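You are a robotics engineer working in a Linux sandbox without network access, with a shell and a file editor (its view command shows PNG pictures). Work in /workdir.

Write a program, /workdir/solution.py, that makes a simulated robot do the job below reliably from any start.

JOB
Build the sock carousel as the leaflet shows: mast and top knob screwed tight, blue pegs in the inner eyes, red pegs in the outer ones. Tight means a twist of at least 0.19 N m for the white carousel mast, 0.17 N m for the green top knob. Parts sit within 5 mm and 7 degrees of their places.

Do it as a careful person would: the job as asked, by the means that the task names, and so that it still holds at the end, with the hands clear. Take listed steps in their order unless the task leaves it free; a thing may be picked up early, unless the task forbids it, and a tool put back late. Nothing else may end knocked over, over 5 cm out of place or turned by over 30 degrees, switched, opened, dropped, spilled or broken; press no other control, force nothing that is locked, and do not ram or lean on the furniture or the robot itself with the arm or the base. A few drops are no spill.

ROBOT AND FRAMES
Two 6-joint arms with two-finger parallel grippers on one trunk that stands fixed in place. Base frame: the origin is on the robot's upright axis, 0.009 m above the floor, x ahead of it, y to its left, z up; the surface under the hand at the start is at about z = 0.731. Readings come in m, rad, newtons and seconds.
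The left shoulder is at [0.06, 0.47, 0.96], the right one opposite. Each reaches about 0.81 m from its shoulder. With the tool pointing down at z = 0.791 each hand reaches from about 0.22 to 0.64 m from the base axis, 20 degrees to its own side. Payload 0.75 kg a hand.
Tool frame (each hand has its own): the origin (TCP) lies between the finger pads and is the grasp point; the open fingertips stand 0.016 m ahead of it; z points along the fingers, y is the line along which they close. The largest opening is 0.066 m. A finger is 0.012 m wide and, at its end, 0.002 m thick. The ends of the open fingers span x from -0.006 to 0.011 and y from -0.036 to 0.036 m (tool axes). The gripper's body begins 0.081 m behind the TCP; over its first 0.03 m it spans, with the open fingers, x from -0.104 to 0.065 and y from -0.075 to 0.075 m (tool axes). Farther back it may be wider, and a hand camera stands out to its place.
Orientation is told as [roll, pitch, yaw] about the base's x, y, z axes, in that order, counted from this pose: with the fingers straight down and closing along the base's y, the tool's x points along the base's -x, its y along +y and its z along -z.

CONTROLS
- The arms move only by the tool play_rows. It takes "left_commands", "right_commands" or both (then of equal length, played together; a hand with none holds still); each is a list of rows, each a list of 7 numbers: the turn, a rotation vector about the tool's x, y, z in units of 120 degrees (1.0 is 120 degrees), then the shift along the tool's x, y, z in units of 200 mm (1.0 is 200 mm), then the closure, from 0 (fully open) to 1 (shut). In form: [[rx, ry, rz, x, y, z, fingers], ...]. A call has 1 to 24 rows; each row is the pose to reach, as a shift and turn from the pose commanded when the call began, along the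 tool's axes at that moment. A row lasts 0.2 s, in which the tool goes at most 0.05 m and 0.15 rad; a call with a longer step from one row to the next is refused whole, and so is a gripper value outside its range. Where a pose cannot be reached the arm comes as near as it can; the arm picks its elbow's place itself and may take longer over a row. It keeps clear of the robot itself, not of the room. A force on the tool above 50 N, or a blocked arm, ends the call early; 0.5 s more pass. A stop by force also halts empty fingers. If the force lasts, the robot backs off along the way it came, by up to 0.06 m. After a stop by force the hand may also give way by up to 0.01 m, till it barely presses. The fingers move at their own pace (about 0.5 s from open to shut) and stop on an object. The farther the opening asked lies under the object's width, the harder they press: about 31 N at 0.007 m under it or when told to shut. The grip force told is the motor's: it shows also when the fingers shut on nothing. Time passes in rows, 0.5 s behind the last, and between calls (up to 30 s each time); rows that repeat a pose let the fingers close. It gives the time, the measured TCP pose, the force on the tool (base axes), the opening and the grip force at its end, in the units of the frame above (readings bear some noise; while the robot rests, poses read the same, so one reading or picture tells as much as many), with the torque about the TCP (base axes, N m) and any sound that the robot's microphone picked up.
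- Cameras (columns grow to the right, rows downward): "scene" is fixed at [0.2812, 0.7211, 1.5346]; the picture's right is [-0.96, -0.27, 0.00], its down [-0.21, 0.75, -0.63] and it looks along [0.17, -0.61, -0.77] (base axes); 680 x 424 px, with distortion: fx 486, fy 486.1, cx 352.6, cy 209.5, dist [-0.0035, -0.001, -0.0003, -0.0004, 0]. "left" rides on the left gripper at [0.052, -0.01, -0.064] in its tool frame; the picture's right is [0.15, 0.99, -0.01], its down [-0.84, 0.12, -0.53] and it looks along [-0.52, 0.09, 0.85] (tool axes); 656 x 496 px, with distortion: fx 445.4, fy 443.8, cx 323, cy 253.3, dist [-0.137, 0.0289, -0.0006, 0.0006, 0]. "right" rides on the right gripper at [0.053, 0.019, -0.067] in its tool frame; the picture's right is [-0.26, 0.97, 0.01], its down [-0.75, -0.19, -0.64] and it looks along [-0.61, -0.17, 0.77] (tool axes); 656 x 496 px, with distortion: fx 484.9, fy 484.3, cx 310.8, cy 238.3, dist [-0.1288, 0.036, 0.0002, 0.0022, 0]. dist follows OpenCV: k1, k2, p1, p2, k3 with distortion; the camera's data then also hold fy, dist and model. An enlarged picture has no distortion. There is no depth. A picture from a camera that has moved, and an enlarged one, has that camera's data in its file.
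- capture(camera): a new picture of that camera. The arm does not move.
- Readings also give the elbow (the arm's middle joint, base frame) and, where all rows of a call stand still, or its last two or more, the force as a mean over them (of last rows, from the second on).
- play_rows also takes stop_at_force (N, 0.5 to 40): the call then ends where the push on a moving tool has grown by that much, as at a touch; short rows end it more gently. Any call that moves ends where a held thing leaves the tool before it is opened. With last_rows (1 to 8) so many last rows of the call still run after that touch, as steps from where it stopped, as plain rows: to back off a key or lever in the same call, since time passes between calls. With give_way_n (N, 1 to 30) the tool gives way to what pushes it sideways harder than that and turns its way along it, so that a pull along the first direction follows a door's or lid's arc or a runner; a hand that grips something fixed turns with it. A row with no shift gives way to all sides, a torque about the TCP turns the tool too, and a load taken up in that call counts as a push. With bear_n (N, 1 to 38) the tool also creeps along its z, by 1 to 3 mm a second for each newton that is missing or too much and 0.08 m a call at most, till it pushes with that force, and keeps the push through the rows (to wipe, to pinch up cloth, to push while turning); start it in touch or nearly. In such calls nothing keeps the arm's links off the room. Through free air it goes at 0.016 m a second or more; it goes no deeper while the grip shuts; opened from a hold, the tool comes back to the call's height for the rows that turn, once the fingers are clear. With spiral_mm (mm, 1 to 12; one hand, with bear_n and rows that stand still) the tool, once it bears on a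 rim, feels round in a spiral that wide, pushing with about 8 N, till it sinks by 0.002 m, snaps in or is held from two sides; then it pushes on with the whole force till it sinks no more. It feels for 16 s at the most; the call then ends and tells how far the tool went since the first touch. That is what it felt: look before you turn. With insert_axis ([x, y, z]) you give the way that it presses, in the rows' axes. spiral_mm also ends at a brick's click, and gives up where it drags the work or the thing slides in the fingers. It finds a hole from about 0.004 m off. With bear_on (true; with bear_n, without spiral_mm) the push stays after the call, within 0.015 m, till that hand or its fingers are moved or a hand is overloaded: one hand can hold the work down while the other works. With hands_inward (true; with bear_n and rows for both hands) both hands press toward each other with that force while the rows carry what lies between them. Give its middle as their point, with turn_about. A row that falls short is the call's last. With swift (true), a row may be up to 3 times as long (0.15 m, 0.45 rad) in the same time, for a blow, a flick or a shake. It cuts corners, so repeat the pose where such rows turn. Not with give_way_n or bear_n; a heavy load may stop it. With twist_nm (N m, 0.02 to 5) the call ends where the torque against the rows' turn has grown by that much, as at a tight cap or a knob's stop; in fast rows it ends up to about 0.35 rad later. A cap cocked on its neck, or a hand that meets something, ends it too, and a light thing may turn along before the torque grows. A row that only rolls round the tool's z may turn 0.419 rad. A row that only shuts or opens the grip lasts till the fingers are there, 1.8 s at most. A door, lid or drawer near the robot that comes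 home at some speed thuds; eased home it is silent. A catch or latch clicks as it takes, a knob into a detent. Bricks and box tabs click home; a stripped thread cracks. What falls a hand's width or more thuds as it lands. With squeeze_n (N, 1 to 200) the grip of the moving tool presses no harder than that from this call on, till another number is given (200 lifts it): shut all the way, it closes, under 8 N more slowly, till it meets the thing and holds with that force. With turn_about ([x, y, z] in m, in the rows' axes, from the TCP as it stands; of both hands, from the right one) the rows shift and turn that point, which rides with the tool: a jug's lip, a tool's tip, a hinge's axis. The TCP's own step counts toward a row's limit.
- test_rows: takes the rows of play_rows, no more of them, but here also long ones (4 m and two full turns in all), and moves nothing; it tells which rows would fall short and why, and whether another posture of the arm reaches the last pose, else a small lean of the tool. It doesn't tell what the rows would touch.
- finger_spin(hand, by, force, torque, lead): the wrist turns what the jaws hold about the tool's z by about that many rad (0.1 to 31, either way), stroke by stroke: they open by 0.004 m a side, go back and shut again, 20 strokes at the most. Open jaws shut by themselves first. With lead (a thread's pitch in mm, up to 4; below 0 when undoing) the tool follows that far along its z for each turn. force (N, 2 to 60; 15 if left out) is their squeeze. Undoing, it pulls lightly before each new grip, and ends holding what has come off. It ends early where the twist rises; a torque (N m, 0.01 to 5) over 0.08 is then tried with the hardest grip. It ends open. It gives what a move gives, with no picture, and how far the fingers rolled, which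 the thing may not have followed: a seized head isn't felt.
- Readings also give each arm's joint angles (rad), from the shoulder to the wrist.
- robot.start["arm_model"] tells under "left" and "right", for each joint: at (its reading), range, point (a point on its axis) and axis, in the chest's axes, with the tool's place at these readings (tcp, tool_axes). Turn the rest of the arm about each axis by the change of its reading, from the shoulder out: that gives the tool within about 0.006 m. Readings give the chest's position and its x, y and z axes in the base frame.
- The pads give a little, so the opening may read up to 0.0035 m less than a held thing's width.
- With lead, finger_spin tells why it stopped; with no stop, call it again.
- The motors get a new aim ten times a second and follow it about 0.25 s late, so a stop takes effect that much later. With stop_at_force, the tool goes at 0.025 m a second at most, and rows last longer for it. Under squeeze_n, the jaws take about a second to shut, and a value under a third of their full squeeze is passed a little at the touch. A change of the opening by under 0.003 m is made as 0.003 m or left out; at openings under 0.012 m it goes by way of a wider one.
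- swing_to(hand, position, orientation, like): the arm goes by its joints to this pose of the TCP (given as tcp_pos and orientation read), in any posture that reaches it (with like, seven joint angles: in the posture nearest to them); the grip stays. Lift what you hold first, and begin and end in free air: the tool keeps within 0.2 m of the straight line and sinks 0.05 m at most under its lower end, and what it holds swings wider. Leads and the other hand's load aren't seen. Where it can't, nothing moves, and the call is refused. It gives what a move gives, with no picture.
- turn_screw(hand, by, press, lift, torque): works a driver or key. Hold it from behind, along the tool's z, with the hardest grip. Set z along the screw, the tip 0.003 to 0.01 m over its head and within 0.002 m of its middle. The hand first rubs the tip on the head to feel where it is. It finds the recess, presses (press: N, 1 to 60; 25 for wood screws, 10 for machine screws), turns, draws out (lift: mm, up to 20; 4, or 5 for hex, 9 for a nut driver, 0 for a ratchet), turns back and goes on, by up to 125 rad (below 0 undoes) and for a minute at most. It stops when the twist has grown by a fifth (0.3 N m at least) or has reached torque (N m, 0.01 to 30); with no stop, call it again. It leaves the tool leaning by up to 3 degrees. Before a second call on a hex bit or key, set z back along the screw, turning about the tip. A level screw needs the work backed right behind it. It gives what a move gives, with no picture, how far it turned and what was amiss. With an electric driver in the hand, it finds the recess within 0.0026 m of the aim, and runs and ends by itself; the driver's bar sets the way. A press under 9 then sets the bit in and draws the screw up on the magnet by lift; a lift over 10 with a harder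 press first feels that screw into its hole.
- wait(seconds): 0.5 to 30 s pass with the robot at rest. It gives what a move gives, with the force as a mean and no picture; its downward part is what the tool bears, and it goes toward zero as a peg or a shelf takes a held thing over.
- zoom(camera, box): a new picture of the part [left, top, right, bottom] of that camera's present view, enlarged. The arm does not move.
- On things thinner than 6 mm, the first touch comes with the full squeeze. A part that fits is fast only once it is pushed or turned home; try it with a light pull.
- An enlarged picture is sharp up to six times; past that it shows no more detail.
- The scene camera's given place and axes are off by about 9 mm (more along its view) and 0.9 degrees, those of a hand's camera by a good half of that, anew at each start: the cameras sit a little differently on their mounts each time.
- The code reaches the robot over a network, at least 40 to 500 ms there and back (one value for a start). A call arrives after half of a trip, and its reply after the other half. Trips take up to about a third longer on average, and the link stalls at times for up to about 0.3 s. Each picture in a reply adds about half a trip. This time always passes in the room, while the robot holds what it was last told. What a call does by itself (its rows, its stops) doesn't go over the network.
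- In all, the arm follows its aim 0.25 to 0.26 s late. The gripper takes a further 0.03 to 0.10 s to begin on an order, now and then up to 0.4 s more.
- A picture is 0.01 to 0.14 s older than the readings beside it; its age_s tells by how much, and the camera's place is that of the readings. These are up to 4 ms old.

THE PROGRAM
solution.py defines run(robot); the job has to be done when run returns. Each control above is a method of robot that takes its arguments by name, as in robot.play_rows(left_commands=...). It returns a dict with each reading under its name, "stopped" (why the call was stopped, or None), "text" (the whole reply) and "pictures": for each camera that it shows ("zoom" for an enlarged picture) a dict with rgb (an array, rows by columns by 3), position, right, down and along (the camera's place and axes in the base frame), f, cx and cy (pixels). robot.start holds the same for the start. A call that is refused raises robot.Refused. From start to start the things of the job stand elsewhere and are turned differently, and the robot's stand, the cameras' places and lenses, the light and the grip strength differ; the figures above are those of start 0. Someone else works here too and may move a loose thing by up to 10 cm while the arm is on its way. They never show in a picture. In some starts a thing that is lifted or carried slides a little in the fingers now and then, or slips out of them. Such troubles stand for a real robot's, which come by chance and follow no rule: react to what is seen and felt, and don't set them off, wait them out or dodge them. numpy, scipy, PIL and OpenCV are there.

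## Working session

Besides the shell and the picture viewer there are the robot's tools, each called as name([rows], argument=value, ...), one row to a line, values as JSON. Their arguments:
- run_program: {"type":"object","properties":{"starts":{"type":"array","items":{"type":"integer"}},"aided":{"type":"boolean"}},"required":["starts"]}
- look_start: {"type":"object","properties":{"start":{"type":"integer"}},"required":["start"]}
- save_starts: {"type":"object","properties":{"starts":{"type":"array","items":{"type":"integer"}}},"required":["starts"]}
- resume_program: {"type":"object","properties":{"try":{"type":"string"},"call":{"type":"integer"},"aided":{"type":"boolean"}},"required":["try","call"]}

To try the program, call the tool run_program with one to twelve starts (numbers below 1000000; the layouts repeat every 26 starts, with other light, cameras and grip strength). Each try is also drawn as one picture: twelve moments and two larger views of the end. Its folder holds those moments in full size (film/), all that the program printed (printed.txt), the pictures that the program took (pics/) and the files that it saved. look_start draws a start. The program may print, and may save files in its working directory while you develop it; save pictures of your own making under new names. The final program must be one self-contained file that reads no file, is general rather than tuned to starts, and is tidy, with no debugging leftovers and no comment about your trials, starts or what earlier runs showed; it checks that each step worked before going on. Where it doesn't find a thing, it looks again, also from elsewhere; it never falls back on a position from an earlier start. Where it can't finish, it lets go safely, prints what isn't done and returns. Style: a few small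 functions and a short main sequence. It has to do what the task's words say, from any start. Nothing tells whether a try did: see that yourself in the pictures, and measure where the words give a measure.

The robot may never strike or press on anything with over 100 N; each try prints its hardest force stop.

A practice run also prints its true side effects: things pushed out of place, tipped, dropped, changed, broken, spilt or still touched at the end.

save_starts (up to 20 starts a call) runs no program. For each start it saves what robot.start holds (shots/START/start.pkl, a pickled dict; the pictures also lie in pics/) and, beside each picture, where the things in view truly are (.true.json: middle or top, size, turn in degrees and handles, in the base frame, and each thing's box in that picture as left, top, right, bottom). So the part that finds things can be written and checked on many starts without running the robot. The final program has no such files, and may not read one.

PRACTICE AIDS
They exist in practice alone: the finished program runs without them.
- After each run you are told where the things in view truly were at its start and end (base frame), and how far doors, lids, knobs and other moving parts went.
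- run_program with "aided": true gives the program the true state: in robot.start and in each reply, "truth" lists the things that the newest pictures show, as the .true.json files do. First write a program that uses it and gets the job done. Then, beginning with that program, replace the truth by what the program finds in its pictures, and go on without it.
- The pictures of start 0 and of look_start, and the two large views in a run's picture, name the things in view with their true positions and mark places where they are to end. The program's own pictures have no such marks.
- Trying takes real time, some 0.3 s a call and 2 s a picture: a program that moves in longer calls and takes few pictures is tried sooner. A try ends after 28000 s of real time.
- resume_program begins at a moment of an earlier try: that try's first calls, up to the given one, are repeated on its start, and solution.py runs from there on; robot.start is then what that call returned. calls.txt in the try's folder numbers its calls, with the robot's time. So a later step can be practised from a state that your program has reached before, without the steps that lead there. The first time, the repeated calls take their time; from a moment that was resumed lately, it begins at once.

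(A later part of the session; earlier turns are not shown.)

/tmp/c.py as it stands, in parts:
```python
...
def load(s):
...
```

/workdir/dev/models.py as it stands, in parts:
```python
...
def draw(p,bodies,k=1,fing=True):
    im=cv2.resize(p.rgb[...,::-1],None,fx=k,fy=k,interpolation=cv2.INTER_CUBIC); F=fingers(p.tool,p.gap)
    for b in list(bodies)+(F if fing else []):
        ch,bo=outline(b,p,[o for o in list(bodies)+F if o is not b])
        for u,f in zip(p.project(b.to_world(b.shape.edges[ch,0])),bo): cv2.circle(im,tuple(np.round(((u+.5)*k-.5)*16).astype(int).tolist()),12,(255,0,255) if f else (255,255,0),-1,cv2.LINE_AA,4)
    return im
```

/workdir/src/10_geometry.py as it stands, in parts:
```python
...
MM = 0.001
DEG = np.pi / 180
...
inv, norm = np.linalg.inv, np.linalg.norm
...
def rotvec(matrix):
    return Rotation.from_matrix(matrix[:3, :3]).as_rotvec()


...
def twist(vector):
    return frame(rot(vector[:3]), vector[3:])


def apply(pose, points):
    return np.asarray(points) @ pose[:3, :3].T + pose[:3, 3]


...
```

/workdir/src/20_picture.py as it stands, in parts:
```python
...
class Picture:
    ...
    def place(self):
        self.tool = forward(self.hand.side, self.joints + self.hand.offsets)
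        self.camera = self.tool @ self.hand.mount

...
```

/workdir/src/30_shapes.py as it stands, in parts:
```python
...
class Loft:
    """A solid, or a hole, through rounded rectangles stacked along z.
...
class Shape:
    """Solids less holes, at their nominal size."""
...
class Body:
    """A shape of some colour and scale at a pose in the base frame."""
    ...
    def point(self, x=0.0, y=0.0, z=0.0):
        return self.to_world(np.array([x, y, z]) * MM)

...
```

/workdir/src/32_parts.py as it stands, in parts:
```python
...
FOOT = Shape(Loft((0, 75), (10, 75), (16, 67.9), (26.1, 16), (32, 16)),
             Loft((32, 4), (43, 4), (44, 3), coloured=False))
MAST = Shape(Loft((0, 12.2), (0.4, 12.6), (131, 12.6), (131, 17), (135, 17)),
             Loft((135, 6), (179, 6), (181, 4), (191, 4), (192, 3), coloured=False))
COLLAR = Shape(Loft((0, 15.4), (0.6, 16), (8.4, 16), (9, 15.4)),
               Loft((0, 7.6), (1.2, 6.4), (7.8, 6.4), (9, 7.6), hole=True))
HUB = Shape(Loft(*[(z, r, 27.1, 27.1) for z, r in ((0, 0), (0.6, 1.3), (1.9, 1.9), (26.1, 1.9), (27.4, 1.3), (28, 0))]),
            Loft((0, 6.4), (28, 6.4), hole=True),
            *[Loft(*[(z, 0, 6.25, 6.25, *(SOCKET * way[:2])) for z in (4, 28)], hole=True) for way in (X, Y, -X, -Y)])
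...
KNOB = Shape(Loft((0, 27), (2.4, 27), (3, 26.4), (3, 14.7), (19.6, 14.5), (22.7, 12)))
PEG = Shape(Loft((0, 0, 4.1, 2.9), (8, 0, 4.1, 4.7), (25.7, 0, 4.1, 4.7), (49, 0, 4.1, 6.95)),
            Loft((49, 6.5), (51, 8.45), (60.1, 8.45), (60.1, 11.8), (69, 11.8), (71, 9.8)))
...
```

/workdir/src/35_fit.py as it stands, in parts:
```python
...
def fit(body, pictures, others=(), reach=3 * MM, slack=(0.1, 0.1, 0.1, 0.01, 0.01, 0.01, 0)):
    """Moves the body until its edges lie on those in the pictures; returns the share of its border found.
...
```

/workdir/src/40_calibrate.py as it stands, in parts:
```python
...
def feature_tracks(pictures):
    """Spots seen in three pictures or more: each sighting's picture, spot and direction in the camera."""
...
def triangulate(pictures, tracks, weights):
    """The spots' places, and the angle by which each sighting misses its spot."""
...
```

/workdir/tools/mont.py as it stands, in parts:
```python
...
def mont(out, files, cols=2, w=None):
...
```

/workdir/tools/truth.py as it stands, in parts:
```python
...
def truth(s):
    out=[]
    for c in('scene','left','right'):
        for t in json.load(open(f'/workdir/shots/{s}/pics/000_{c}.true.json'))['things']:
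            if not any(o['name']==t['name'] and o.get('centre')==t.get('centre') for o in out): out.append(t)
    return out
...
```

```bash
cd /workdir && cat src/35_fit.py src/40_calibrate.py dev/lib0.py dev/hand0.py; cat /tmp/d.py | head -60
```

```text
# ---------------------------------------------------------------- fitting shapes to pictures

def fingers(tool, gap):
    return [Body(shape, "black", tool @ shift(sign * gap / 2 * Y)) for sign, shape in FINGERS.items()]


def outline(body, picture, others):
    """The body's edges that the picture can show: their numbers, and which of them border on something else."""
    eye, edges = picture.camera[:3, 3], body.shape.edges
    facing = np.einsum("nj,nkj->nk", body.to_local(eye) - edges[:, 0], edges[:, 2:]) > 0
    contour = facing[:, 0] != facing[:, 1]
    crease = facing.all(1) & (np.sum(edges[:, 2] * edges[:, 3], 1) < 0.82)
    chosen = np.flatnonzero(contour | crease)
    chosen = chosen[picture.shows(body.to_world(edges[chosen, 0]))]
    chosen = chosen[::1 + len(chosen) // 700]
    for cover in [body, *others]:
        chosen = chosen[~cover.blocks(body.to_world(edges[chosen, 0]), eye)]
    beside = body.to_world(edges[chosen, 0] + 0.7 * MM * unit(edges[chosen, 2] + edges[chosen, 3]))
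    free = ~body.blocks(2 * beside - eye, eye)
    return chosen, contour[chosen] & free & body.shape.coloured[chosen]


def find_edges(body, picture, chosen, border, reach):
    """Seeks each edge in the picture. Gives points, normals, offsets along them and strengths from 0 to 1."""
    edges = body.shape.edges[chosen]
    points, (tangents, outward) = body.to_world(edges[:, 0]), [edges[:, 1], edges[:, 2] + edges[:, 3]] @ body.pose[:3, :3].T
    sight = points - picture.camera[:3, 3]
    normals = unit(np.cross(tangents, sight))
    normals *= np.sign(np.sum(normals * outward, 1, keepdims=True) + 1e-9)
    pixel = norm(sight, axis=1) / picture.lens[0, 0]
    step = np.maximum(0.7 * pixel, reach / 10)[:, None]
    offsets = np.arange(-24, 25) * step
    line = points[:, None] + offsets[..., None] * normals[:, None]
    rgb = np.mean([sample(picture.rgb, picture.project(line + (k * pixel[:, None] * tangents)[:, None]))
                   for k in (-1.5, 0, 1.5)], 0)
    slope = norm(ndimage.gaussian_filter1d(rgb, 1.0, axis=1, order=1), axis=2)
    slope /= np.sqrt(rgb.mean((1, 2))[:, None] + 20)
    alike = picture.likeness(body.colour, rgb)
    leaves = np.roll(alike, 3, 1) * (1 - 0.75 * np.roll(alike, -3, 1))
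    strength = slope / (slope + 0.4) * np.where(border[:, None], 0.1 + 0.9 * leaves, 0.5)
    strength *= (slope >= np.roll(slope, 1, 1)) & (slope > np.roll(slope, -1, 1))
    near = np.exp(-0.5 * (offsets / np.maximum(reach, 1.5 * pixel[:, None])) ** 2)
    rows, best = np.arange(len(points)), 3 + (strength ** 2 * near)[:, 3:-3].argmax(1)
    before, peak, after = (slope[rows, best + k] for k in (-1, 0, 1))
    between = np.clip((after - before) / (2 * np.maximum(2 * peak - before - after, 1e-6)), -0.5, 0.5)
    return points, normals, offsets[rows, best] + between * step[:, 0], strength[rows, best], pixel


def fit(body, pictures, others=(), reach=3 * MM, slack=(0.1, 0.1, 0.1, 0.01, 0.01, 0.01, 0)):
    """Moves the body until its edges lie on those in the pictures; returns the share of its border found.

    slack tells how far it may be off: in turn about its axes, in place along the base's axes, and in scale.
    """
    total, slack, found = np.zeros(7), np.array(slack) + 1e-7, 0.0
    reaches = np.geomspace(reach, 0.25 * MM, 8)
    for stage, reach in enumerate(reaches):
        if stage % 3 == 0:
            seen = [(p, *outline(body, p, [*others, *fingers(p.tool, p.gap - 1.5 * MM)])) for p in pictures]
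            seen = [view for view in seen if len(view[1])]
            if sum(view[2].sum() for view in seen) < 12:
                return 0.0
        points, normals, offsets, strength, pixel = map(
            np.concatenate, zip(*[find_edges(body, *view, reach) for view in seen]))
        lever = points - body.middle
        effect = np.c_[np.cross(lever, normals) @ body.pose[:3, :3], normals, np.sum(lever * normals, 1)]
        noise, move = np.maximum(0.6 * reach, 0.8 * pixel), np.zeros(7)
        for _ in range(5):
            weight = (strength / noise / (1 + ((offsets - effect @ move) / noise) ** 2 / 2)) ** 2
            move = np.linalg.solve(effect.T * weight @ effect + np.diag(slack ** -2),
                                   effect.T @ (weight * offsets) - total / slack ** 2)
        total += move
        middle = body.middle + move[3:6]
        body.pose, body.scale = body.pose @ frame(rot(move[:3])), body.scale * (1 + move[6])
        body.pose = shift(middle - body.middle) @ body.pose
        on_edge = (abs(offsets - effect @ move) < np.maximum(0.4 * MM, 1.2 * pixel)) & (strength > 0.18)
        found = on_edge[np.concatenate([view[2] for view in seen])].mean()
    return found


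# ---------------------------------------------------------------- self-calibration

PARKED = np.array([-0.2, -0.6, 2.0, 0, 1.5, 0])
SURVEY = np.array([[-0.3, -0.4, 2.0, 0.0, 1.7, -1.3], [0.3, -0.1, 1.6, -0.1, 1.6, -1.5],
                   [1.1, -0.2, 2.0, -0.8, 0.7, -2.1], [0.9, 0.0, 1.8, -0.8, 1.8, -1.1],
                   [0.8, 0.4, 1.0, 0.0, 1.8, -1.0], [0.4, -0.3, 1.9, -0.1, 1.9, 0.1],
                   [0.9, -0.3, 1.9, 0.0, 1.5, 0.4], [0.5, 0.2, 1.3, 0.1, 2.0, 0.8],
                   [1.0, 0.7, 0.6, 0.1, 1.4, 1.4], [0.7, -0.2, 2.0, 0.7, 1.2, 0.6],
                   [0.3, -0.5, 2.3, 0.8, 0.6, 2.1], [-0.2, 0.2, 1.4, 0.7, 1.6, 2.2]])


def finger_mask(pictures):
    """What stays dark in all of one hand's pictures."""
    brightest = np.max([cv2.blur(picture.rgb.max(2), (3, 3)) for picture in pictures], 0)
    return brightest


def features(picture):
    hsv = cv2.cvtColor(cv2.GaussianBlur(picture.rgb, (0, 0), 2), cv2.COLOR_RGB2HSV)
    dark = ((hsv[..., 2] < 110) & (hsv[..., 1] < 70) | (hsv[..., 2] < 40)).astype(np.uint8)
    dark = cv2.dilate(cv2.morphologyEx(dark, cv2.MORPH_OPEN, np.ones((15, 15))), np.ones((21, 21)))
    sift = cv2.SIFT_create(1500, contrastThreshold=0.015, enable_precise_upscale=True)
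    keys, words = sift.detectAndCompute(cv2.cvtColor(picture.rgb, cv2.COLOR_RGB2GRAY), 1 - dark)
    return np.array([key.pt for key in keys]), np.sqrt(words / words.sum(1, keepdims=True))


def feature_tracks(pictures):
    """Spots seen in three pictures or more: each sighting's picture, spot and direction in the camera."""
    pixels, words = zip(*map(features, pictures))
    flat = [(spots - p.lens[:2, 2]) / p.lens.diagonal()[:2] for p, spots in zip(pictures, pixels)]
    first = np.cumsum([0] + [len(spots) for spots in flat])
    links = []
    for i, j in itertools.combinations(range(len(pictures)), 2):
        apart = 1 - words[i] @ words[j].T
        best, two = apart.argmin(1), np.partition(apart, 1, axis=1)
        a = np.flatnonzero((two[:, 0] < 0.6 * two[:, 1]) & (apart.argmin(0)[best] == np.arange(len(best))))
        if len(a) >= 16:
            agree = cv2.findEssentialMat(flat[i][a], flat[j][best[a]], np.eye(3), cv2.RANSAC, 0.999, 0.002)[1]
            if agree is not None and agree.sum() >= 14:
                links.append(np.c_[a + first[i], best[a] + first[j]][agree.ravel() > 0])
    links = np.vstack(links)
    graph = sparse.coo_matrix((np.ones(len(links)), links.T), (first[-1], first[-1]))
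    spot = connected_components(graph, directed=False)[1]
    keep = np.bincount(spot)[spot] >= 3
    shot = np.repeat(np.arange(len(pictures)), np.diff(first))
    directions = unit(np.c_[np.vstack(flat), np.ones(first[-1])])
    return shot[keep], np.unique(spot[keep], return_inverse=True)[1], directions[keep]


def triangulate(pictures, tracks, weights):
    """The spots' places, and the angle by which each sighting misses its spot."""
    shot, spot, directions = tracks
    cameras = np.array([picture.camera for picture in pictures])[shot]
    rays, origins = np.einsum("nij,nj->ni", cameras[:, :3, :3], directions), cameras[:, :3, 3]
    across = np.eye(3) - rays[:, :, None] * rays[:, None, :]
    total = sparse.csr_matrix((weights ** 2, (spot, np.arange(len(spot)))))
    places = np.linalg.solve((total @ across.reshape(-1, 9)).reshape(-1, 3, 3) + 1e-12 * np.eye(3),
                             (total @ np.einsum("nij,nj->ni", across, origins))[..., None])[..., 0]
    return places, unit(places[spot] - origins) - rays


def calibrate(hands, pictures):
    """Finds the joints' offsets and the cameras' true mounts that make all pictures agree."""
    tracks = feature_tracks(pictures)
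    spread = np.tile([0.01] * 3 + [0.04] * 3 + [0.006] * 3 + [0.004, 0.004, 0.008], len(hands))

    def misses(scaled):
        for hand, error in zip(hands, (scaled * spread).reshape(-1, 12)):
            hand.offsets, hand.mount = error[:6], hand.told_mount @ twist(error[6:])
        for picture in pictures:
            picture.place()
        return triangulate(pictures, tracks, weights)[1]

    errors, weights = np.zeros(len(spread)), np.ones(len(tracks[0]))
    for tolerance in (0.05, 0.02, 0.01, 0.005, 0.002, 0.001, 0.001):
        for _ in range(3):
            weights = 1 / (1 + (norm(misses(errors), axis=1) / (2 * tolerance)) ** 2)
        errors = least_squares(lambda e: np.r_[(misses(e) * weights[:, None]).ravel() / tolerance, e],
                               errors, max_nfev=4).x
    miss = norm(misses(errors), axis=1)
    print("calibrated on %d sightings, median miss %.2f mrad" % (len(miss), 1000 * np.median(miss)))
    return tracks, weights


for f in ('/workdir/src/10_geometry.py','/workdir/src/20_picture.py','/workdir/dev/hand0.py','/workdir/dev/cal0.py'): exec(open(f).read())
np.set_printoptions(precision=2,suppress=True,linewidth=200)
for f in ('/workdir/src/30_shapes.py','/workdir/src/35_fit.py','/workdir/dev/models.py'): exec(compile(open(f).read(),f,'exec'))
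Hand.colour_cast=np.array([0,-.05])
class Hand:
    def __init__(self, robot, side):
        self.robot, self.side, self.reply = robot, side, robot.start
        self.offsets = np.zeros(6)
        d = robot.start["pictures"][side]
        self.lens_data = d
        axes = Rotation.from_matrix(np.c_[d["right"], d["down"], d["along"]]).as_matrix()
        self.mount = self.told_mount = inv(self.told_pose()) @ frame(axes, d["position"])
        self.closure=0; self.log=[]
    def __getstate__(self): return {k:v for k,v in self.__dict__.items() if k not in('robot','reply')}
    @property
    def gap(self): return self.reply[self.side+"_finger_gap"]
    def told_pose(self):
        return frame(Rotation.from_euler("xyz", self.reply[self.side+"_orientation"]).as_matrix() @ DOWN, self.reply[self.side+"_tcp_pos"])
    def motor_joints(self): return inverse(self.side, self.told_pose())
    def swing(self,q):
        M=forward(self.side,q); self.aim=M
        self.reply=self.robot.swing_to(hand=self.side,position=list(M[:3,3]),orientation=list(Rotation.from_matrix(M[:3,:3]@DOWN).as_euler('xyz')))
    def goq(self,q,n=None):
        q0=inverse(self.side,self.aim); r0=self.motor_joints()
        n=n or max(4,int(np.abs(q-q0).sum()/.09)+1)
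        Ms=[forward(self.side,q0+(q-q0)*(.5-.5*np.cos(np.pi*k/n))) for k in range(1,n+1)]
        for i in range(0,n,24):
            rows=[[*(rotvec(inv(self.aim)@M)/(120*DEG)),*((inv(self.aim)@M)[:3,3]/.2),self.closure] for M in Ms[i:i+24]]
            self.reply=self.robot.play_rows(**{self.side+'_commands':rows}); self.aim=Ms[i:i+24][-1]
        self.log.append((q0,q,r0,self.motor_joints(),n))
    def go(self,M,n=None): self.goq(inverse(self.side,M)-self.offsets,n)
    def capture(self): return Picture(self,self.robot.capture(camera=self.side)['pictures'][self.side])
    def zoom(self,p,r):
        d=self.lens_data; y=apply(inv(forward(self.side,self.motor_joints()+self.offsets)@self.mount),p)
        u=y[:2]/y[2]*d['f']+[d['cx'],d['cy']]; w=max(r/y[2]*d['f'],42)
        return Picture(self,self.robot.zoom(camera=self.side,box=[int(max(0,u[0]-w)),int(max(0,u[1]-w)),int(min(656,u[0]+w)),int(min(496,u[1]+w))])['pictures']['zoom'])
import sys,pickle; sys.path.insert(0,'/workdir/dev'); sys.path.insert(0,'/workdir/tools')
from sfm import *
from scipy.optimize import least_squares
np.set_printoptions(precision=2)
def frames(h,q):
    o=[];A=np.eye(3);p=SH[h].copy()
    for k,(ax,d) in enumerate(zip([2,1,1,2,1,2],[np.zeros(3),UP,[0,0,.2],[0,0,.1],[0,0,.105],[0,0,.095]])):
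        a=A[:,ax].copy(); A=A@rot(np.eye(3)[ax]*q[k]); o.append((p.copy(),a,A)); p=p+A@d
    return o
def grav(h,q):
    F=frames(h,q); ms=[(1,.8,[.02,0,.2]),(2,.8,[0,0,.1]),(3,.32,[0,0,.05]),(4,.41,[0,0,.05]),(5,.6,[-.015,0,.0])]
    t=np.zeros(6)
    for k,m,c in ms:
        x=F[k][0]+F[k][2]@c
        for j in range(k+1): t[j]+=F[j][1]@np.cross(x-F[j][0],[0,0,-9.81*m])
    return t
if __name__=='__main__':
 for s in (3,6,4):
    L=[l for l in pickle.load(open(f'runs/005_start{s}/log.pkl','rb')) if l['P']]
    C,X,e,cam,pt,uv,cnt=pickle.load(open(f'runs/005_start{s}/ba.pkl','rb'))
    D=[]
    for i,(l,c,n) in enumerate(zip(L,C,cnt)):
        h=l['h']; M=pose(l['r'],h); q=ik(h,M)
        if l['tag']=='big' and n>50 and i and L[i-1]['h']==h: D.append((h,q,inv(M)@campose(l['P']),c,grav(h,q),np.sign(q-ik(h,pose(L[i-1]['r'],h)))))
    def res(x):
        o=[]; G=T(rot(x[:3]),x[3:6])
        for h,q,Xc,c,g,sg in D:
            y=x[7:19] if h=='left' else x[19:31]
            M=fk(h,q+y[:6]+x[31:37]*g+x[37:43]*sg+x[43:49]*np.sign(g))@Xc@T(rot(y[6:9]),y[9:])
            c=c.copy(); c[:3,3]=(c[:3,3]-[.4,0,.9])*(1+x[6]); c=G@c; c[:3,3]+=[.4,0,.9]
            o.append(np.r_[rv(M[:3,:3]@c[:3,:3].T)/.002,(M-c)[:3,3]/.0006])
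        return np.r_[np.ravel(o),x/sig]
    sig=np.r_[[.02]*3,[.01]*3,.02,np.tile(np.r_[[.05]*6,[.006]*3,[.003]*3],2),[.02]*6,[.01]*6,1e-5,1e-5,1e-5,.01,.01,.01]
    r=least_squares(res,np.zeros(49),x_scale=sig,loss='soft_l1'); x=r.x
    print(s,'rms mrad,mm',r.fun[:-49].reshape(-1,6).std(0)*[2,2,2,.6,.6,.6],'G',x[:7]*1000)
    for y in (x[7:19],x[19:31]): print('  off deg',np.degrees(y[:6]),'cam',np.degrees(y[6:9]),y[9:]*1000)
    print('  sag',x[31:37]*1000,'back',x[37:43]*1000,'gsign',x[43:]*1000)
    h='right'; y=x[19:31]; G=T(rot(x[:3]),x[3:6])
    if s!=4:
     for j in range(6):
      o=[]
      for l,c in zip(L,C):
        if l['tag']=='j%d'%j:
            M=pose(l['r'],h); Xc=inv(M)@campose(l['P'])@T(rot(y[6:9]),y[9:])
            c=c.copy(); c[:3,3]=(c[:3,3]-[.4,0,.9])*(1+x[6]); c=G@c; c[:3,3]+=[.4,0,.9]
            o.append((ik(h,c@inv(Xc))-ik(h,M))[j])
      print('   j',j,np.round((np.array(o)-np.mean(o))*1000))
```

View /workdir/start0/pics/000_scene.png

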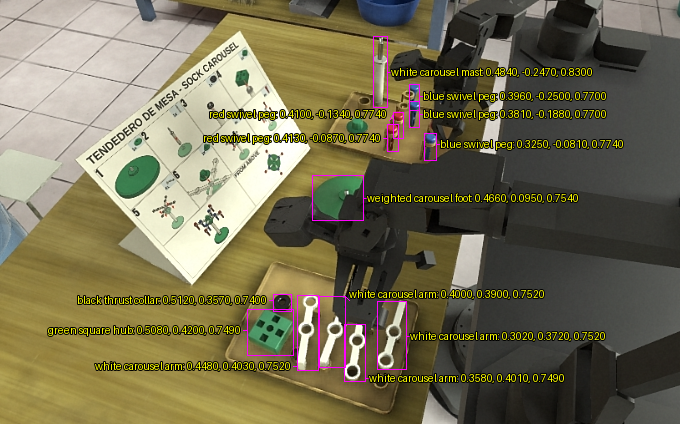

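```bash
cd /workdir && cp /tmp/d.py dev/grav.py; cat tools/truth.py tools/mont.py dev/models.py; cat solution.py; ls runs/006_start2 runs/006_start2/pics | head -30; python3 -c "
import sys; sys.path.insert(0,'tools')
from truth import *
import numpy as np
for s in range(13):
    t=truth(s)
    print(s, [(x['name'][:22] if 'name' in x else '', np.round(x['centre'],3).tolist()) for x in t if 'foot' in x['name'] or 'mast' in x['name'] or 'hub' in x['name'] or 'knob' in x['name'] or 'collar' in x['name']])
"
```

```text
import json,glob,pickle,os,numpy as np
def truth(s):
    out=[]
    for c in('scene','left','right'):
        for t in json.load(open(f'/workdir/shots/{s}/pics/000_{c}.true.json'))['things']:
            if not any(o['name']==t['name'] and o.get('centre')==t.get('centre') for o in out): out.append(t)
    return out
def starts(): return sorted(int(x) for x in os.listdir('/workdir/shots'))
import sys, cv2, numpy as np
def mont(out, files, cols=2, w=None):
    ims=[cv2.imread(f) if isinstance(f,str) else f for f in files]
    if w: ims=[cv2.resize(i,(w,int(i.shape[0]*w/i.shape[1])),interpolation=cv2.INTER_AREA) for i in ims]
    H=max(i.shape[0] for i in ims); W=max(i.shape[1] for i in ims)
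    rows=(len(ims)+cols-1)//cols
    M=np.zeros((rows*H,cols*W,3),np.uint8)
    for k,i in enumerate(ims):
        M[k//cols*H:k//cols*H+i.shape[0],k%cols*W:k%cols*W+i.shape[1]]=i
        if isinstance(files[k],str):
            p=files[k].split('/')
            cv2.putText(M,(p[-3][:12]+' ' if len(p)>2 else '')+p[-1][:-4],(k%cols*W+3,k//cols*H+12),0,0.42,(0,255,255),1)
    cv2.imwrite(out,M)
if __name__=='__main__':
    mont(sys.argv[1],sys.argv[4:],int(sys.argv[2]),int(sys.argv[3]) or None)
def m_foot(R=75,h0=10,R1=68.6,h1=15.5,rb=16,h2=26,h3=32,rs=4,h4=46,c=.8):
    return [Loft((0,R),(h0,R),(h1,R1),(h2,rb),(h3,rb)),Loft((h3,rs),(h4-c,rs),(h4,rs-c),coloured=False)]
def m_mast(r=12.65,h0=132,rf=17,h1=136,rs=6,h2=180,h3=182,rt=4,c=.8,H=193):
    return [Loft((0,r),(h0,r),(h0,rf),(h1,rf)),Loft((h1,rs),(h2,rs),(h3,rt),(H-c,rt),(H,rt-c),coloured=False)]
def m_collar(R=16,H=9,c=.8,r=6.4,d=1.2):
    return [Loft((0,R-c),(c,R),(H-c,R),(H,R-c)),Loft((0,r+d),(d,r),(H-d,r),(H,r+d),hole=True)]
def m_hub(a=29,H=28,c=1.8,r=6.4,o=19.6,l=6.25,w=6.25):
    b=a-c
    return [Loft(*[(z,q,b,b) for z,q in((0,0),(.3*c,.7*c),(c,c),(H-c,c),(H-.3*c,.7*c),(H,0))]),Loft((0,r),(H,r),hole=True)]+[Loft((4,0,*s),(H,0,*s),hole=True) for s in((l,w,o,0),(l,w,-o,0),(w,l,0,o),(w,l,0,-o))]
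def m_arm(l=6,w=6,h=25,H=34,x0=-6,bw=6,e1=55.4,e2=108.4,R=13.5,r=9.05,c=1.3,d=.8,hr=25):
    return [Loft((0,0,l-d,w-d),(d,0,l,w),(H,0,l,w)),Loft(*[(z,0,(e2-x0)/2,bw,(e2+x0)/2) for z in(h,H)])]+[L for e in(e1,e2) for L in(Loft((hr,R,0,0,e),(H,R,0,0,e)),Loft((min(h,hr),r,0,0,e),(H-c,r,0,0,e),(H,r+c,0,0,e),hole=True))]
def m_knob(R=27,h=3,r0=14.9,r1=14.2,h1=20,r2=12,H=23,c=.7):
    return [Loft((0,R),(h-c,R),(h,R-c),(h,r0),(h1,r1),(H,r2))]
def m_peg(a0=4.1,b0=2.9,z1=8,a1=4.1,b1=4.7,z2=25.6,b2=4.7,z3=49,b3=6.95,rn=8.5,z4=60,R=11.8,c=2,H=71,d=2):
    return [Loft((0,0,a0,b0),(z1,0,a1,b1),(z2,0,a1,b2),(z3,0,a1,b3)),Loft((z3,rn-d),(z3+d,rn),(z4,rn),(z4,R),(H-c,R),(H,R-c))]
def m_finger(s,zt=16,x0=-1.4,x1=8.5,t=1.35,X0=-24.5,X1=20.5,T=28.7,i0=-.15,i1=6.5):
    return [Loft((-45,0,(X1-X0)/2,(T-i1)/2,(X1+X0)/2,s*(T+i1)/2),(zt,0,(x1-x0)/2,(t-i0)/2,(x1+x0)/2,s*(t+i0)/2))]
FINGERS={s:Shape(*m_finger(s)) for s in(1,-1)}
def draw(p,bodies,k=1,fing=True):
    im=cv2.resize(p.rgb[...,::-1],None,fx=k,fy=k,interpolation=cv2.INTER_CUBIC); F=fingers(p.tool,p.gap)
    for b in list(bodies)+(F if fing else []):
        ch,bo=outline(b,p,[o for o in list(bodies)+F if o is not b])
        for u,f in zip(p.project(b.to_world(b.shape.edges[ch,0])),bo): cv2.circle(im,tuple(np.round(((u+.5)*k-.5)*16).astype(int).tolist()),12,(255,0,255) if f else (255,255,0),-1,cv2.LINE_AA,4)
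    return im
import sys,pickle,time; sys.path.insert(0,'/workdir/dev')
from lib0 import *
def run(robot):
    robot.start['pictures']={s:robot.capture(camera=s)['pictures'][s] for s in('left','right')}
    h=Hand(robot,'right'); M0=frame(rot(.9*Z)@DOWN,[.36,-.08,1.0]); q=inverse('right',M0); L={}
    for name,v,n in (('tiny',[0,0,0,1e-6,0,0],8),('y',[0,0,0,0,.0003,0],40),('z',[0,0,0,0,0,.0005],40),('ry',[0,.001,0,0,0,0],40),('swing y',[0,0,0,0,.0003,0],30),('swing ry',[0,.001,0,0,0,0],30),('yy',0,16)):
        h.swing(q); L[name]=[]
        for k in range(n):
            M=M0@twist(np.array(v)*(k+1)) if v else M0@shift(Y*.01*(1-k%2))
            if 'swing' in name: h.swing(inverse('right',M))
            else: h.goq(inverse('right',M),1)
            D=inv(M0)@h.told_pose(); L[name].append(np.r_[rotvec(D)*1000,D[:3,3]*1000,M0[:3,:3].T@h.reply['right_force'],h.reply['t']])
    pickle.dump(L,open('log.pkl','wb'))
runs/006_start2:
calls.txt
film
film.png
log.pkl
pics
printed.txt
solution.py

runs/006_start2/pics:
000_left.json
000_left.png
000_right.json
000_right.png
000_scene.json
000_scene.png
005_left.json
005_left.png
007_left.json
007_left.png
011_left.json
011_left.png
015_left.json
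015_left.png
019_left.json
019_left.png
023_left.json
023_left.png
026_left.json
026_left.png
0 [('weighted carousel foot', [0.466, 0.095, 0.754]), ('black thrust collar', [0.512, 0.357, 0.74]), ('green square hub', [0.508, 0.42, 0.749]), ('white carousel mast', [0.484, -0.247, 0.83])]
1 [('weighted carousel foot', [0.369, -0.124, 0.762]), ('black thrust collar', [0.557, 0.052, 0.746]), ('green square hub', [0.585, 0.169, 0.756]), ('white carousel mast', [0.465, -0.458, 0.846])]
2 [('weighted carousel foot', [0.595, 0.065, 0.771]), ('black thrust collar', [0.584, 0.343, 0.756]), ('green square hub', [0.568, 0.428, 0.766]), ('white carousel mast', [0.575, -0.275, 0.849])]
3 [('weighted carousel foot', [0.467, -0.017, 0.755]), ('black thrust collar', [0.548, 0.278, 0.74]), ('green square hub', [0.507, 0.38, 0.75]), ('white carousel mast', [0.496, -0.394, 0.748])]
4 [('weighted carousel foot', [0.444, 0.089, 0.761]), ('black thrust collar', [0.559, 0.273, 0.748]), ('green square hub', [0.556, 0.348, 0.757]), ('white carousel mast', [0.543, -0.357, 0.755])]
5 [('weighted carousel foot', [0.436, -0.018, 0.768]), ('black thrust collar', [0.591, 0.216, 0.753]), ('green square hub', [0.596, 0.291, 0.763]), ('white carousel mast', [0.405, -0.395, 0.846])]
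6 [('weighted carousel foot', [0.476, 0.031, 0.76]), ('black thrust collar', [0.617, 0.25, 0.746]), ('green square hub', [0.622, 0.334, 0.755]), ('white carousel mast', [0.4, -0.332, 0.753])]
7 [('weighted carousel foot', [0.43, -0.05, 0.759]), ('black thrust collar', [0.527, 0.129, 0.744]), ('green square hub', [0.534, 0.204, 0.754]), ('white carousel mast', [0.474, -0.459, 0.751])]
8 [('weighted carousel foot', [0.538, 0.006, 0.765]), ('black thrust collar', [0.516, 0.232, 0.752]), ('green square hub', [0.5, 0.331, 0.76]), ('white carousel mast', [0.582, -0.309, 0.837])]
9 [('weighted carousel foot', [0.383, -0.08, 0.758]), ('black thrust collar', [0.498, 0.13, 0.745]), ('green square hub', [0.487, 0.257, 0.754]), ('white carousel mast', [0.455, -0.436, 0.752])]
10 [('weighted carousel foot', [0.403, 0.082, 0.762]), ('black thrust collar', [0.514, 0.279, 0.747]), ('green square hub', [0.476, -0.111, 0.757]), ('white carousel mast', [0.429, -0.306, 0.839])]
11 [('weighted carousel foot', [0.465, 0.032, 0.774]), ('black thrust collar', [0.522, 0.295, 0.759]), ('green square hub', [0.508, 0.389, 0.769]), ('white carousel mast', [0.516, -0.289, 0.858])]
12 [('weighted carousel foot', [0.531, -0.085, 0.77]), ('black thrust collar', [0.586, 0.129, 0.755]), ('green square hub', [0.507, -0.264, 0.765]), ('white carousel mast', [0.487, -0.451, 0.763])]
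```

```bash
cd /workdir && cat > /tmp/c1.py <<'EOF'
import sys,pickle,time,copy; sys.path.insert(0,'/workdir/dev'); sys.path.insert(0,'/workdir/tools')
import lib0
from lib0 import *
from mont import mont
ims=[]
lib0.fingers_old=lib0.fingers
for s in (12,10,2,7):
    H,P,close,fing,tr=pickle.load(open(f'runs/006_start{s}/log.pkl','rb'))
    print(s,type(H),list(close.keys()),[len(v) for v in close.values()], type(tr), tr[0] if s==12 else '')
    for h in (H.values() if isinstance(H,dict) else H):
        ps=[p for p in P if p.hand is h]
        p=copy.copy(ps[0]); p.rgb=np.mean([q.rgb for q in ps],0).astype(np.uint8)
        g=p.gap/2/MM
        J=Shape(*[Loft((-45,0,22.5,11.1,-2,k*(g+17.6)),(16,0,4.95,.75,3.55,k*(g+.6))) for k in(1,-1)])
        lib0.fingers=lambda *a:[]
        out=[]
        for m in (h.told_mount,h.mount):
            p.tool=np.eye(4); p.camera=m
            b=Body(J,'black',np.eye(4))
            fit(b,[p],reach=8*MM,slack=(0,0,0,.01,.01,.01,0))
            f=fit(b,[p],reach=2*MM,slack=(.005,.005,.005,.01,.01,.01,0))
            out.append((round(f,2),(b.point(3.5,0,16)*1000-[3.5,0,16]),rotvec(b.pose)*1000))
        print(' ',h.side,p.gap,*out[0],'| BA',*out[1])
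        ims.append(draw(p,[b],1,False))
mont('view/a.png',ims[:4],2,656)
EOF
python3 /tmp/c1.py
```

```text
12 <class 'list'> ['foot', 'hub', 'collar', 'white carousel arm', 'red swivel', 'mast'] [2, 3, 2, 5, 5, 3] <class 'list'> {'name': 'weighted carousel foot', 'centre': [0.531, -0.085, 0.77], 'size': [0.15, 0.15, 0.046], 'yaw': -93.0, 'tilt': 0, 'foot_top_z': [0.747, 0.793]}
  left 0.066 1.0 [-2.04 -4.59  2.36] [ 8.78  0.22 -1.8 ] | BA 1.0 [ 0.36  0.99 -0.74] [ 5.64 -0.66 -1.83]
  right 0.066 1.0 [ 4.93 -1.92  4.72] [-17.93  -0.94  -0.82] | BA 1.0 [ 0.07 -0.38  1.23] [-6.48 -0.78 -3.33]
10 <class 'list'> ['foot', 'hub', 'collar', 'white carousel arm', 'red swivel', 'mast'] [6, 3, 3, 6, 6, 6] <class 'list'> 
  left 0.066 1.0 [-4.87  0.98  8.12] [10.55  9.69  0.79] | BA 1.0 [-0.8  0.5  0. ] [6.4  0.35 2.36]
  right 0.066 1.0 [-3.03 -3.29  6.19] [-4.01 -6.36 -7.81] | BA 1.0 [ 0.17 -0.42 -0.  ] [-7.02 -1.37 -6.98]
2 <class 'list'> ['foot', 'hub', 'collar', 'white carousel arm', 'red swivel', 'mast'] [1, 2, 2, 6, 2, 2] <class 'list'> 
  left 0.066 1.0 [ 0.05 -2.14 -4.66] [ 9.44 -4.98  3.43] | BA 1.0 [-0.47  0.08  0.4 ] [ 5.17 -0.57  3.58]
  right 0.066 0.96 [ 4.17 -8.25  2.36] [ 5.46  1.59 -7.22] | BA 0.96 [ 0.71 -0.9  -2.81] [-9.34 -2.29 -6.02]
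7 <class 'list'> ['foot', 'hub', 'collar', 'knob', 'white carousel arm', 'red swivel', 'mast'] [3, 3, 2, 4, 6, 6, 3] <class 'list'> 
  left 0.0661 1.0 [-1.98  6.29  6.13] [2.4  0.4  8.08] | BA 1.0 [-0.05  0.61 -0.06] [ 4.32 -1.19  6.84]
  right 0.0661 1.0 [ 1.89  6.26 -1.17] [-5.33 -2.31 -1.66] | BA 1.0 [-0.32 -0.37 -1.04] [-6.45  1.49 -1.4 ]
```

```bash
cd /workdir && cat dev/dims.py | head -40; cat runs/006_start2/solution.py | head -60
```

```text
import sys,pickle,time,inspect; sys.path[:0]=['/workdir/dev','/workdir/tools']
from lib0 import *
from mont import mont
from scipy.spatial import cKDTree
def key(e): return np.c_[e[:,0],e[:,2]*.01,e[:,3]*.01]
def dims(fn,groups,fixed=(),its=7,pose_sig=.02,view_sig=.0004,reach0=1.5,scale_sig=.003,ign=()):
    "groups: lists of (Body, picture, maker); each group shares a pose correction, each view has a small own shift"
    D={k:float(v.default) for k,v in inspect.signature(fn).parameters.items() if v.default is not inspect._empty}; K=[k for k in D if k not in fixed]; n=len(K)
    for it,reach in enumerate(np.geomspace(reach0,.3,its)*MM):
        cache={}
        def shp(a,k):
            if (a,k) not in cache:
                S=Shape(*fn(*a,**{**D,**({k:D[k]+.02} if k else {})})); cache[a,k]=(S,cKDTree(key(S.edges)))
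            return cache[a,k]
        N=n+sum(7+3*len({id(v[1]) for v in g}) for g in groups); A=[];B=[];W=[]; pr=[1/1.]*n; o=n; upd=[]
        for g in groups:
            pr+=[1/pose_sig]*3+[1/.005]*3+[1/scale_sig]; go=o; o+=7; c0=g[0][0].point(); col={}
            for b,p,a in g:
                if id(p) not in col: col[id(p)]=o; o+=3; pr+=[1/view_sig]*3
                b.shape=shp(a,None)[0]; upd.append((b,go,col[id(p)],c0))
                ch,bo=outline(b,p,[v[0] for v in g if v[1] is p and v[0] is not b]+([] if a and norm(b.pose[:3,3]-p.tool[:3,3])<.04 else fingers(p.tool,p.gap-3*MM)))
                if a: k=bo&(b.shape.edges[ch,0,2]>-.03); ch,bo=ch[k],bo[k]
                if not len(ch): continue
                P,Nn,off,st,px=find_edges(b,p,ch,bo,reach); e=b.shape.edges[ch]; J=np.zeros((len(P),N))
                for i,k in enumerate(K):
                    S,tree=shp(a,k); d=S.edges[tree.query(key(e))[1],0]-e[:,0]; v=np.sum(d@b.pose[:3,:3].T*Nn,1)*b.scale/.02; J[:,i]=np.where(abs(v)<.003,v,0)
                J[:,go:go+7]=np.c_[np.cross(P-c0,Nn),Nn,np.sum((P-b.pose[:3,3])*Nn,1)]; J[:,col[id(p)]:col[id(p)]+3]=Nn
                A.append(J);B.append(off);W.append(st)
        A=np.vstack(A);B=np.concatenate(B);W=np.concatenate(W); x=np.zeros(N); ns=.6*reach
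        for _ in range(5):
            w=(W/ns/(1+((B-A@x)/ns)**2/2))**2; x=np.linalg.solve(A.T*w@A+np.diag(np.square(pr)),A.T@(w*B))
        for i,k in enumerate(K): D[k]+=float(np.clip(x[i],-1.5,1.5)); D[k]=max(D[k],.3) if k in'cd' else D[k]
        for b,go,vo,c0 in upd: b.pose=shift(x[go+3:go+6]+x[vo:vo+3])@turn_about(c0,x[go:go+3])@b.pose; b.scale*=1+x[go+6]
    print(fn.__name__,','.join('%s=%.2f'%kv for kv in D.items()),'med %.3f'%(np.median(abs(B-A@x)[W>.2])*1000),'scales',np.round([g[0][0].scale*100 for g in groups],1))
    return D
if __name__=='__main__':
    F=pickle.load(open('/tmp/fits.pkl','rb')); SC={12:1.0,10:1.052,2:1.003,7:1.081}; ims=[]
    for k,fn,col,fx in (('foot',m_foot,'green',['R']),('hub',m_hub,'green',['a']),('collar',m_collar,'black',['R']),('knob',m_knob,'green',[]),('white carousel arm',m_arm,'white',['H']),('red swivel',m_peg,'red',[]),('mast',m_mast,'white',['H'])):
        G=[[(Body(None,col,F[s,k][0].copy(),SC[s]),p,()) for p in F[s,k][1]] for s in SC if (s,k) in F]
        dims(fn,G,fx,reach0=1.)
import sys,pickle,time; sys.path.insert(0,'/workdir/dev')
from lib0 import *
def ok(h,M):
    q=inverse(h.side,M); return np.all(q>JOINT_MIN)&np.all(q<JOINT_MAX)
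def run(robot):
    H=[Hand(robot,s) for s in('left','right')]; pics=[]; tr=list(robot.start['truth'])
    for h in H: h.swing(PARKED*MIRROR[h.side])
    for h in H:
        for q in SURVEY:
            h.goq(q*MIRROR[h.side]); r=robot.capture(camera=h.side); pics.append(Picture(h,r['pictures'][h.side]))
            for t in r['truth']:
                if 'centre' in t and not any(o['name']==t['name'] and norm(np.subtract(o['centre'],t['centre']))<.02 for o in tr): tr.append(t)
        h.goq(PARKED*MIRROR[h.side])
    t0=time.time(); calibrate(H,pics); print(time.time()-t0)
    close={}
    for name,rad in (('foot',.09),('hub',.05),('collar',.025),('knob',.035),('white carousel arm',.075),('red swivel',.05),('mast',.11)):
        c=[t for t in tr if name in t['name']]
        if not c: continue
        p=np.array(max(c,key=lambda t:t['tilt'])['centre']); h=H[0] if p[1]>0 else H[1]; close[name]=[]
        for az in np.arange(-150,151,60)*DEG:
            for tilt in (0,-.25,.25):
                R=rot((heading(p-SHOULDER[h.side])+az)*Z)@rot(tilt*Y)@DOWN; C=frame(R)@h.mount
                zc=max(p[2]+.18,1.06 if h.side=='right' else 0); M=frame(R,p-C[:3,2]*(zc-p[2])/-C[2,2]-C[:3,3])
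                if ok(h,M) and M[0,3]<.5: h.go(M); close[name].append(h.zoom(p,rad)); break
        h.goq(PARKED*MIRROR[h.side])
    a,b=H; fing=[]
    b.go(frame(rot(1.3*Z)@rot(-.7*Y)@DOWN,[.3,-.08,1.05]))
    for k,az in enumerate(np.arange(-150,151,37.5)*DEG):
        a.closure=[0,.6][k%2]; M=frame(rot((az-1)*Z)@DOWN,[.33,.1,1.0]); a.go(M); a.reply=robot.wait(seconds=1)
        for c,r in ((0.02,.06),(.05,.14)):
            fing.append((b.zoom(M[:3,3]+c*Z,r),forward('left',a.motor_joints()+a.offsets),a.gap))
    a.goq(PARKED*MIRROR['left'])
    rng=np.random.default_rng(0); b.log.append(None)
    for p in ([.3,-.3,1.02],[.35,-.05,1.0],[.38,-.05,.85]):
        M=frame(rot(.7*Z)@DOWN,p); b.go(M)
        for k in range(16): b.go(shift(rng.uniform(-.015,.015,3))@M@frame(rot(rng.uniform(-.03,.03,3))),[3,8][k%2])
    pickle.dump((H,pics,close,fing,tr),open('log.pkl','wb'))
```

View /workdir/view/a.png

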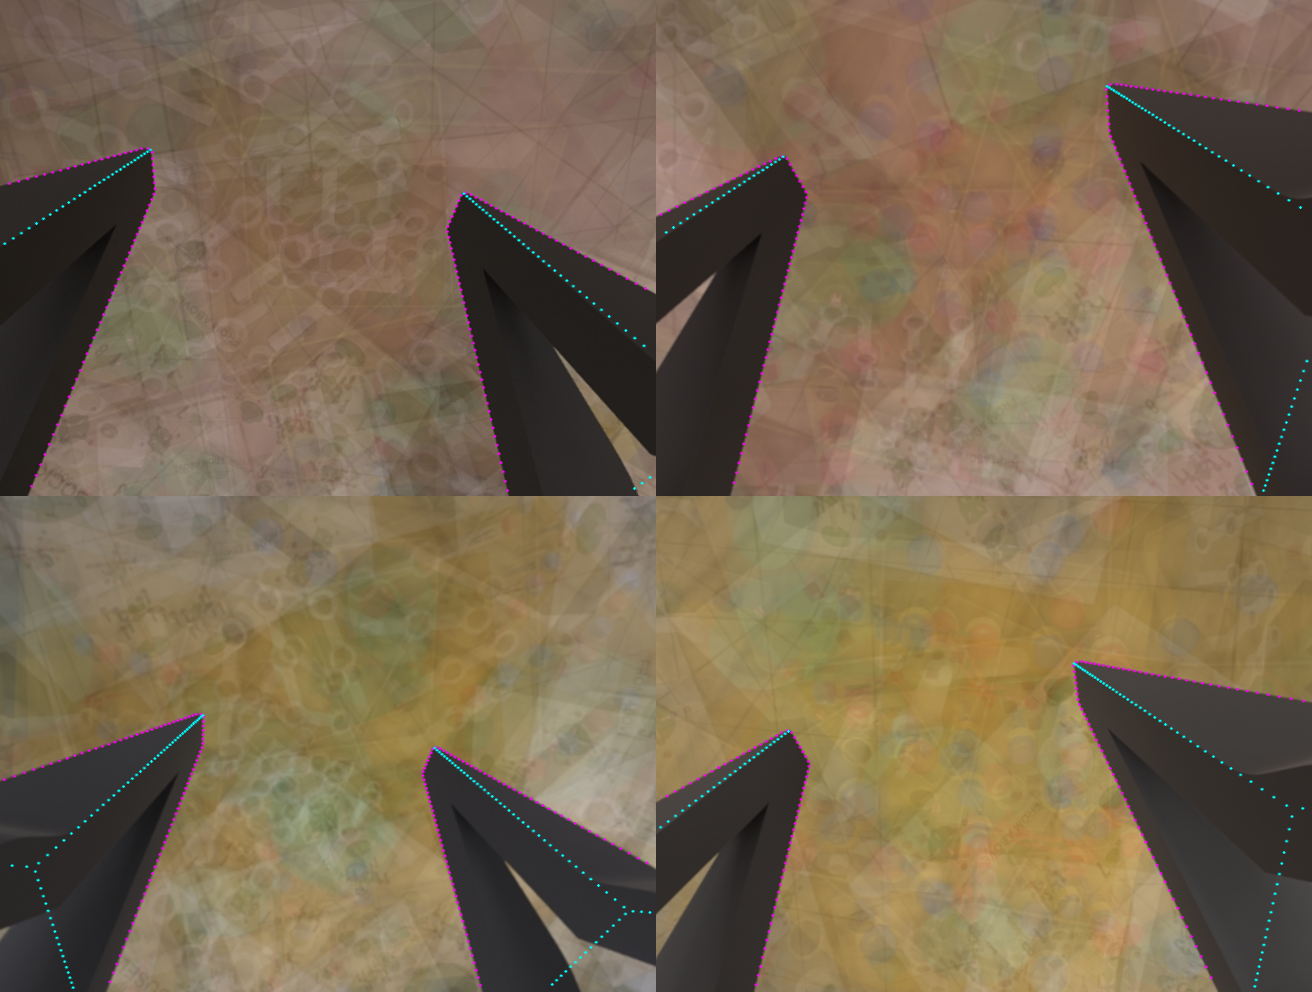

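```bash
cd /workdir && cat > /tmp/c2.py <<'EOF'
import sys,pickle,time,copy,os; sys.path.insert(0,'/workdir/dev'); sys.path.insert(0,'/workdir/tools')
import lib0
from lib0 import *
exec(open('src/32_parts.py').read())
F0=lib0.fingers
def tipcam(h,ps):
    p=copy.copy(ps[0]); p.rgb=np.mean([q.rgb for q in ps],0).astype(np.uint8)
    g=p.gap/2/MM
    J=Shape(*[Loft((-45,0,22.5,11.1,-2,k*(g+17.6)),(16,0,4.95,.75,3.55,k*(g+.6))) for k in(1,-1)])
    lib0.fingers=lambda *a:[]
    p.tool=np.eye(4); p.camera=h.told_mount
    b=Body(J,'black',np.eye(4))
    fit(b,[p],reach=8*MM,slack=(0,0,0,.01,.01,.01,0))
    f=fit(b,[p],reach=2*MM,slack=(.005,.005,.005,.01,.01,.01,0))
    lib0.fingers=F0
    return apply(inv(h.told_mount),b.point(3.5,0,16))
TIP=np.array([3.5,0,16])*MM
def calib(hands,pictures,tracks,tips,sp,sig):
    spread = np.tile(sp + [0.006] * 3 + [0.004, 0.004, 0.008], len(hands))
    def misses(scaled):
        for hand, error in zip(hands, (scaled * spread).reshape(-1, 12)):
            hand.offsets, hand.mount = error[:6], hand.told_mount @ twist(error[6:])
        for picture in pictures: picture.place()
        return triangulate(pictures, tracks, weights)[1]
    errors, weights = np.zeros(len(spread)), np.ones(len(tracks[0]))
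    for tolerance in (0.05, 0.02, 0.01, 0.005, 0.002, 0.001, 0.001):
        for _ in range(3):
            weights = 1 / (1 + (norm(misses(errors), axis=1) / (2 * tolerance)) ** 2)
        r = least_squares(lambda e: np.r_[(misses(e) * weights[:, None]).ravel() / tolerance, e,np.ravel([(apply(h.mount,t)-TIP)/sig for h,t in zip(hands,tips)])],errors, max_nfev=4); errors=r.x
    miss = norm(misses(errors), axis=1)
    return np.median(miss)*1000,errors*spread,np.sqrt(np.diag(inv(r.jac.T@r.jac)))*spread
SH={'foot':(FOOT,'green',23),'hub':(HUB,'green',14),'collar':(COLLAR,'black',4.5),'knob':(KNOB,'green',11.4),'red swivel':(PEG,'red',35.5),'mast':(MAST,'white',96.5)}
F=pickle.load(open('/tmp/fits.pkl','rb')); SC={12:1.0,10:1.05,2:1.003,7:1.081}
for s in (12,10,2,7):
    H,P,close,fing,tr=pickle.load(open(f'runs/006_start{s}/log.pkl','rb'))
    fn=f'/tmp/tracks{s}.pkl'
    if not os.path.exists(fn): pickle.dump(feature_tracks(P),open(fn,'wb'))
    tracks=pickle.load(open(fn,'rb'))
    tips=[tipcam(h,[p for p in P if p.hand is h]) for h in H]
    for name,sp,sig in (('old',[.01]*3+[.04]*3,1),('new',[.018,.006,.006,.04,.02,.04],.0004)):
        m,e,sd=calib(H,P,tracks,tips,sp,sig)
        print(s,name,'%.3f'%m,'L',e[:6]/DEG,'R',e[12:18]/DEG, 'sd mrad',sd[:6]*1000)
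        for k,(shape,col,zc) in SH.items():
            if (s,k) not in F or len(close[k])<2: continue
            for p in close[k]: p.place()
            b=Body(shape,col,F[s,k][0].copy(),SC[s])
            fit(b,close[k],reach=4*MM); f=fit(b,close[k],slack=(.1,.1,.1,.01,.01,.01,.0))
            c=b.point(0,0,zc); t=min(tr,key=lambda t:norm(c-t['centre']))
            print('     ',k,close[k][0].hand.side,len(close[k]),'%.2f'%f,(c-t['centre'])*1000)
EOF
python3 /tmp/c2.py
```

```text
12 old 0.426 L [-0.49  0.02  0.11  1.54  0.44 -0.26] R [-0.94 -0.08 -0.16  2.5   1.64 -3.22] sd mrad [0.51 0.94 0.63 0.3  0.52 1.04]
      foot right 2 0.83 [-3.07  1.09  1.33]
      hub right 3 0.59 [-3.39  1.21 -0.07]
      collar left 2 0.60 [-2.6   1.25  1.12]
      red swivel right 5 0.67 [-2.73  1.49 -0.17]
      mast right 3 0.57 [-3.48  0.37 -0.64]
12 new 0.446 L [-0.52 -0.02  0.12  1.54  0.42 -0.17] R [-0.98 -0.02 -0.2   2.5   1.67 -3.18] sd mrad [0.47 0.64 0.45 0.31 0.52 0.83]
      foot right 2 0.81 [-2.95  0.77  1.45]
      hub right 3 0.69 [-3.33  0.96  0.07]
      collar left 2 0.63 [-2.55  0.55  1.24]
      red swivel right 5 0.63 [-2.61  1.31  0.2 ]
      mast right 3 0.48 [-3.71  0.19 -0.58]
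10 old 0.586 L [-0.69  0.4  -0.02  1.05 -1.63  3.39] R [ 0.59  0.34  0.11 -2.27 -0.65  1.2 ] sd mrad [0.23 0.41 0.29 0.08 0.12 1.52]
      foot left 6 0.59 [ 2.3  -1.91  0.88]
      hub right 3 0.60 [ 0.94 -2.26 -2.5 ]
      collar left 3 0.48 [ 2.72 -2.11 -2.11]
      red swivel right 6 0.74 [ 0.8  -2.01 -1.5 ]
      mast right 6 0.90 [ 1.83 -2.04 -2.17]
10 new 0.590 L [-0.69  0.4  -0.01  1.05 -1.63  3.41] R [ 0.6   0.33  0.11 -2.28 -0.65  1.16] sd mrad [0.23 0.4  0.29 0.08 0.12 2.49]
      foot left 6 0.63 [ 2.28 -1.88  0.86]
      hub right 3 0.61 [ 0.95 -2.18 -2.51]
      collar left 3 0.50 [ 2.7  -2.11 -2.16]
      red swivel right 6 0.73 [ 0.81 -1.97 -1.48]
      mast right 6 0.92 [ 1.81 -1.99 -2.13]
2 old 0.562 L [ 0.2   0.1  -0.46 -1.4  -0.21 -1.46] R [-1.93 -0.19  0.14  4.54  0.32  2.53] sd mrad [0.46 0.72 0.51 0.23 0.33 5.44]
      hub left 2 0.54 [ 2.89 -3.17  2.32]
      collar left 2 0.47 [ 3.94 -3.08  2.22]
      red swivel right 2 0.63 [ 1.79 -1.01  2.48]
      mast right 2 0.96 [-0.23 -2.38  1.7 ]
2 new 0.596 L [ 0.27  0.14 -0.46 -1.4  -0.22 -1.47] R [-1.94 -0.24  0.16  4.54  0.27  2.43] sd mrad [0.45 0.84 0.59 0.23 0.33 2.85]
      hub left 2 0.63 [ 2.83 -2.47  1.98]
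      collar left 2 0.42 [ 3.76 -2.33  1.95]
      red swivel right 2 0.63 [ 1.93 -0.56  1.02]
      mast right 2 0.96 [-0.01 -2.02  0.07]
7 old 0.560 L [ 0.04  0.14 -0.5  -0.32  0.56 -3.84] R [-1.29 -0.04 -0.31  3.36  1.35 -1.  ] sd mrad [0.29 0.55 0.44 0.13 0.18 4.31]
      foot right 3 0.76 [-0.95  1.96  3.36]
      hub left 3 0.62 [ 0.33 -0.06  1.92]
      collar left 2 0.48 [ 0.26 -0.04  1.41]
      knob right 4 0.85 [-1.04  1.63  3.35]
      red swivel right 6 0.61 [-1.84  2.44  0.95]
      mast right 3 0.67 [-1.51  0.87  3.39]
7 new 0.561 L [ 0.06  0.14 -0.49 -0.31  0.56 -3.84] R [-1.3  -0.06 -0.29  3.36  1.34 -1.02] sd mrad [0.28 0.54 0.43 0.13 0.18 3.93]
      foot right 3 0.74 [-0.89  1.86  3.16]
      hub left 3 0.63 [ 0.42 -0.05  1.85]
      collar left 2 0.46 [ 0.32 -0.    1.32]
      knob right 4 0.89 [-0.97  1.65  3.04]
      red swivel right 6 0.61 [-1.82  2.41  0.54]
      mast right 3 0.66 [-1.51  0.86  3.1 ]
```

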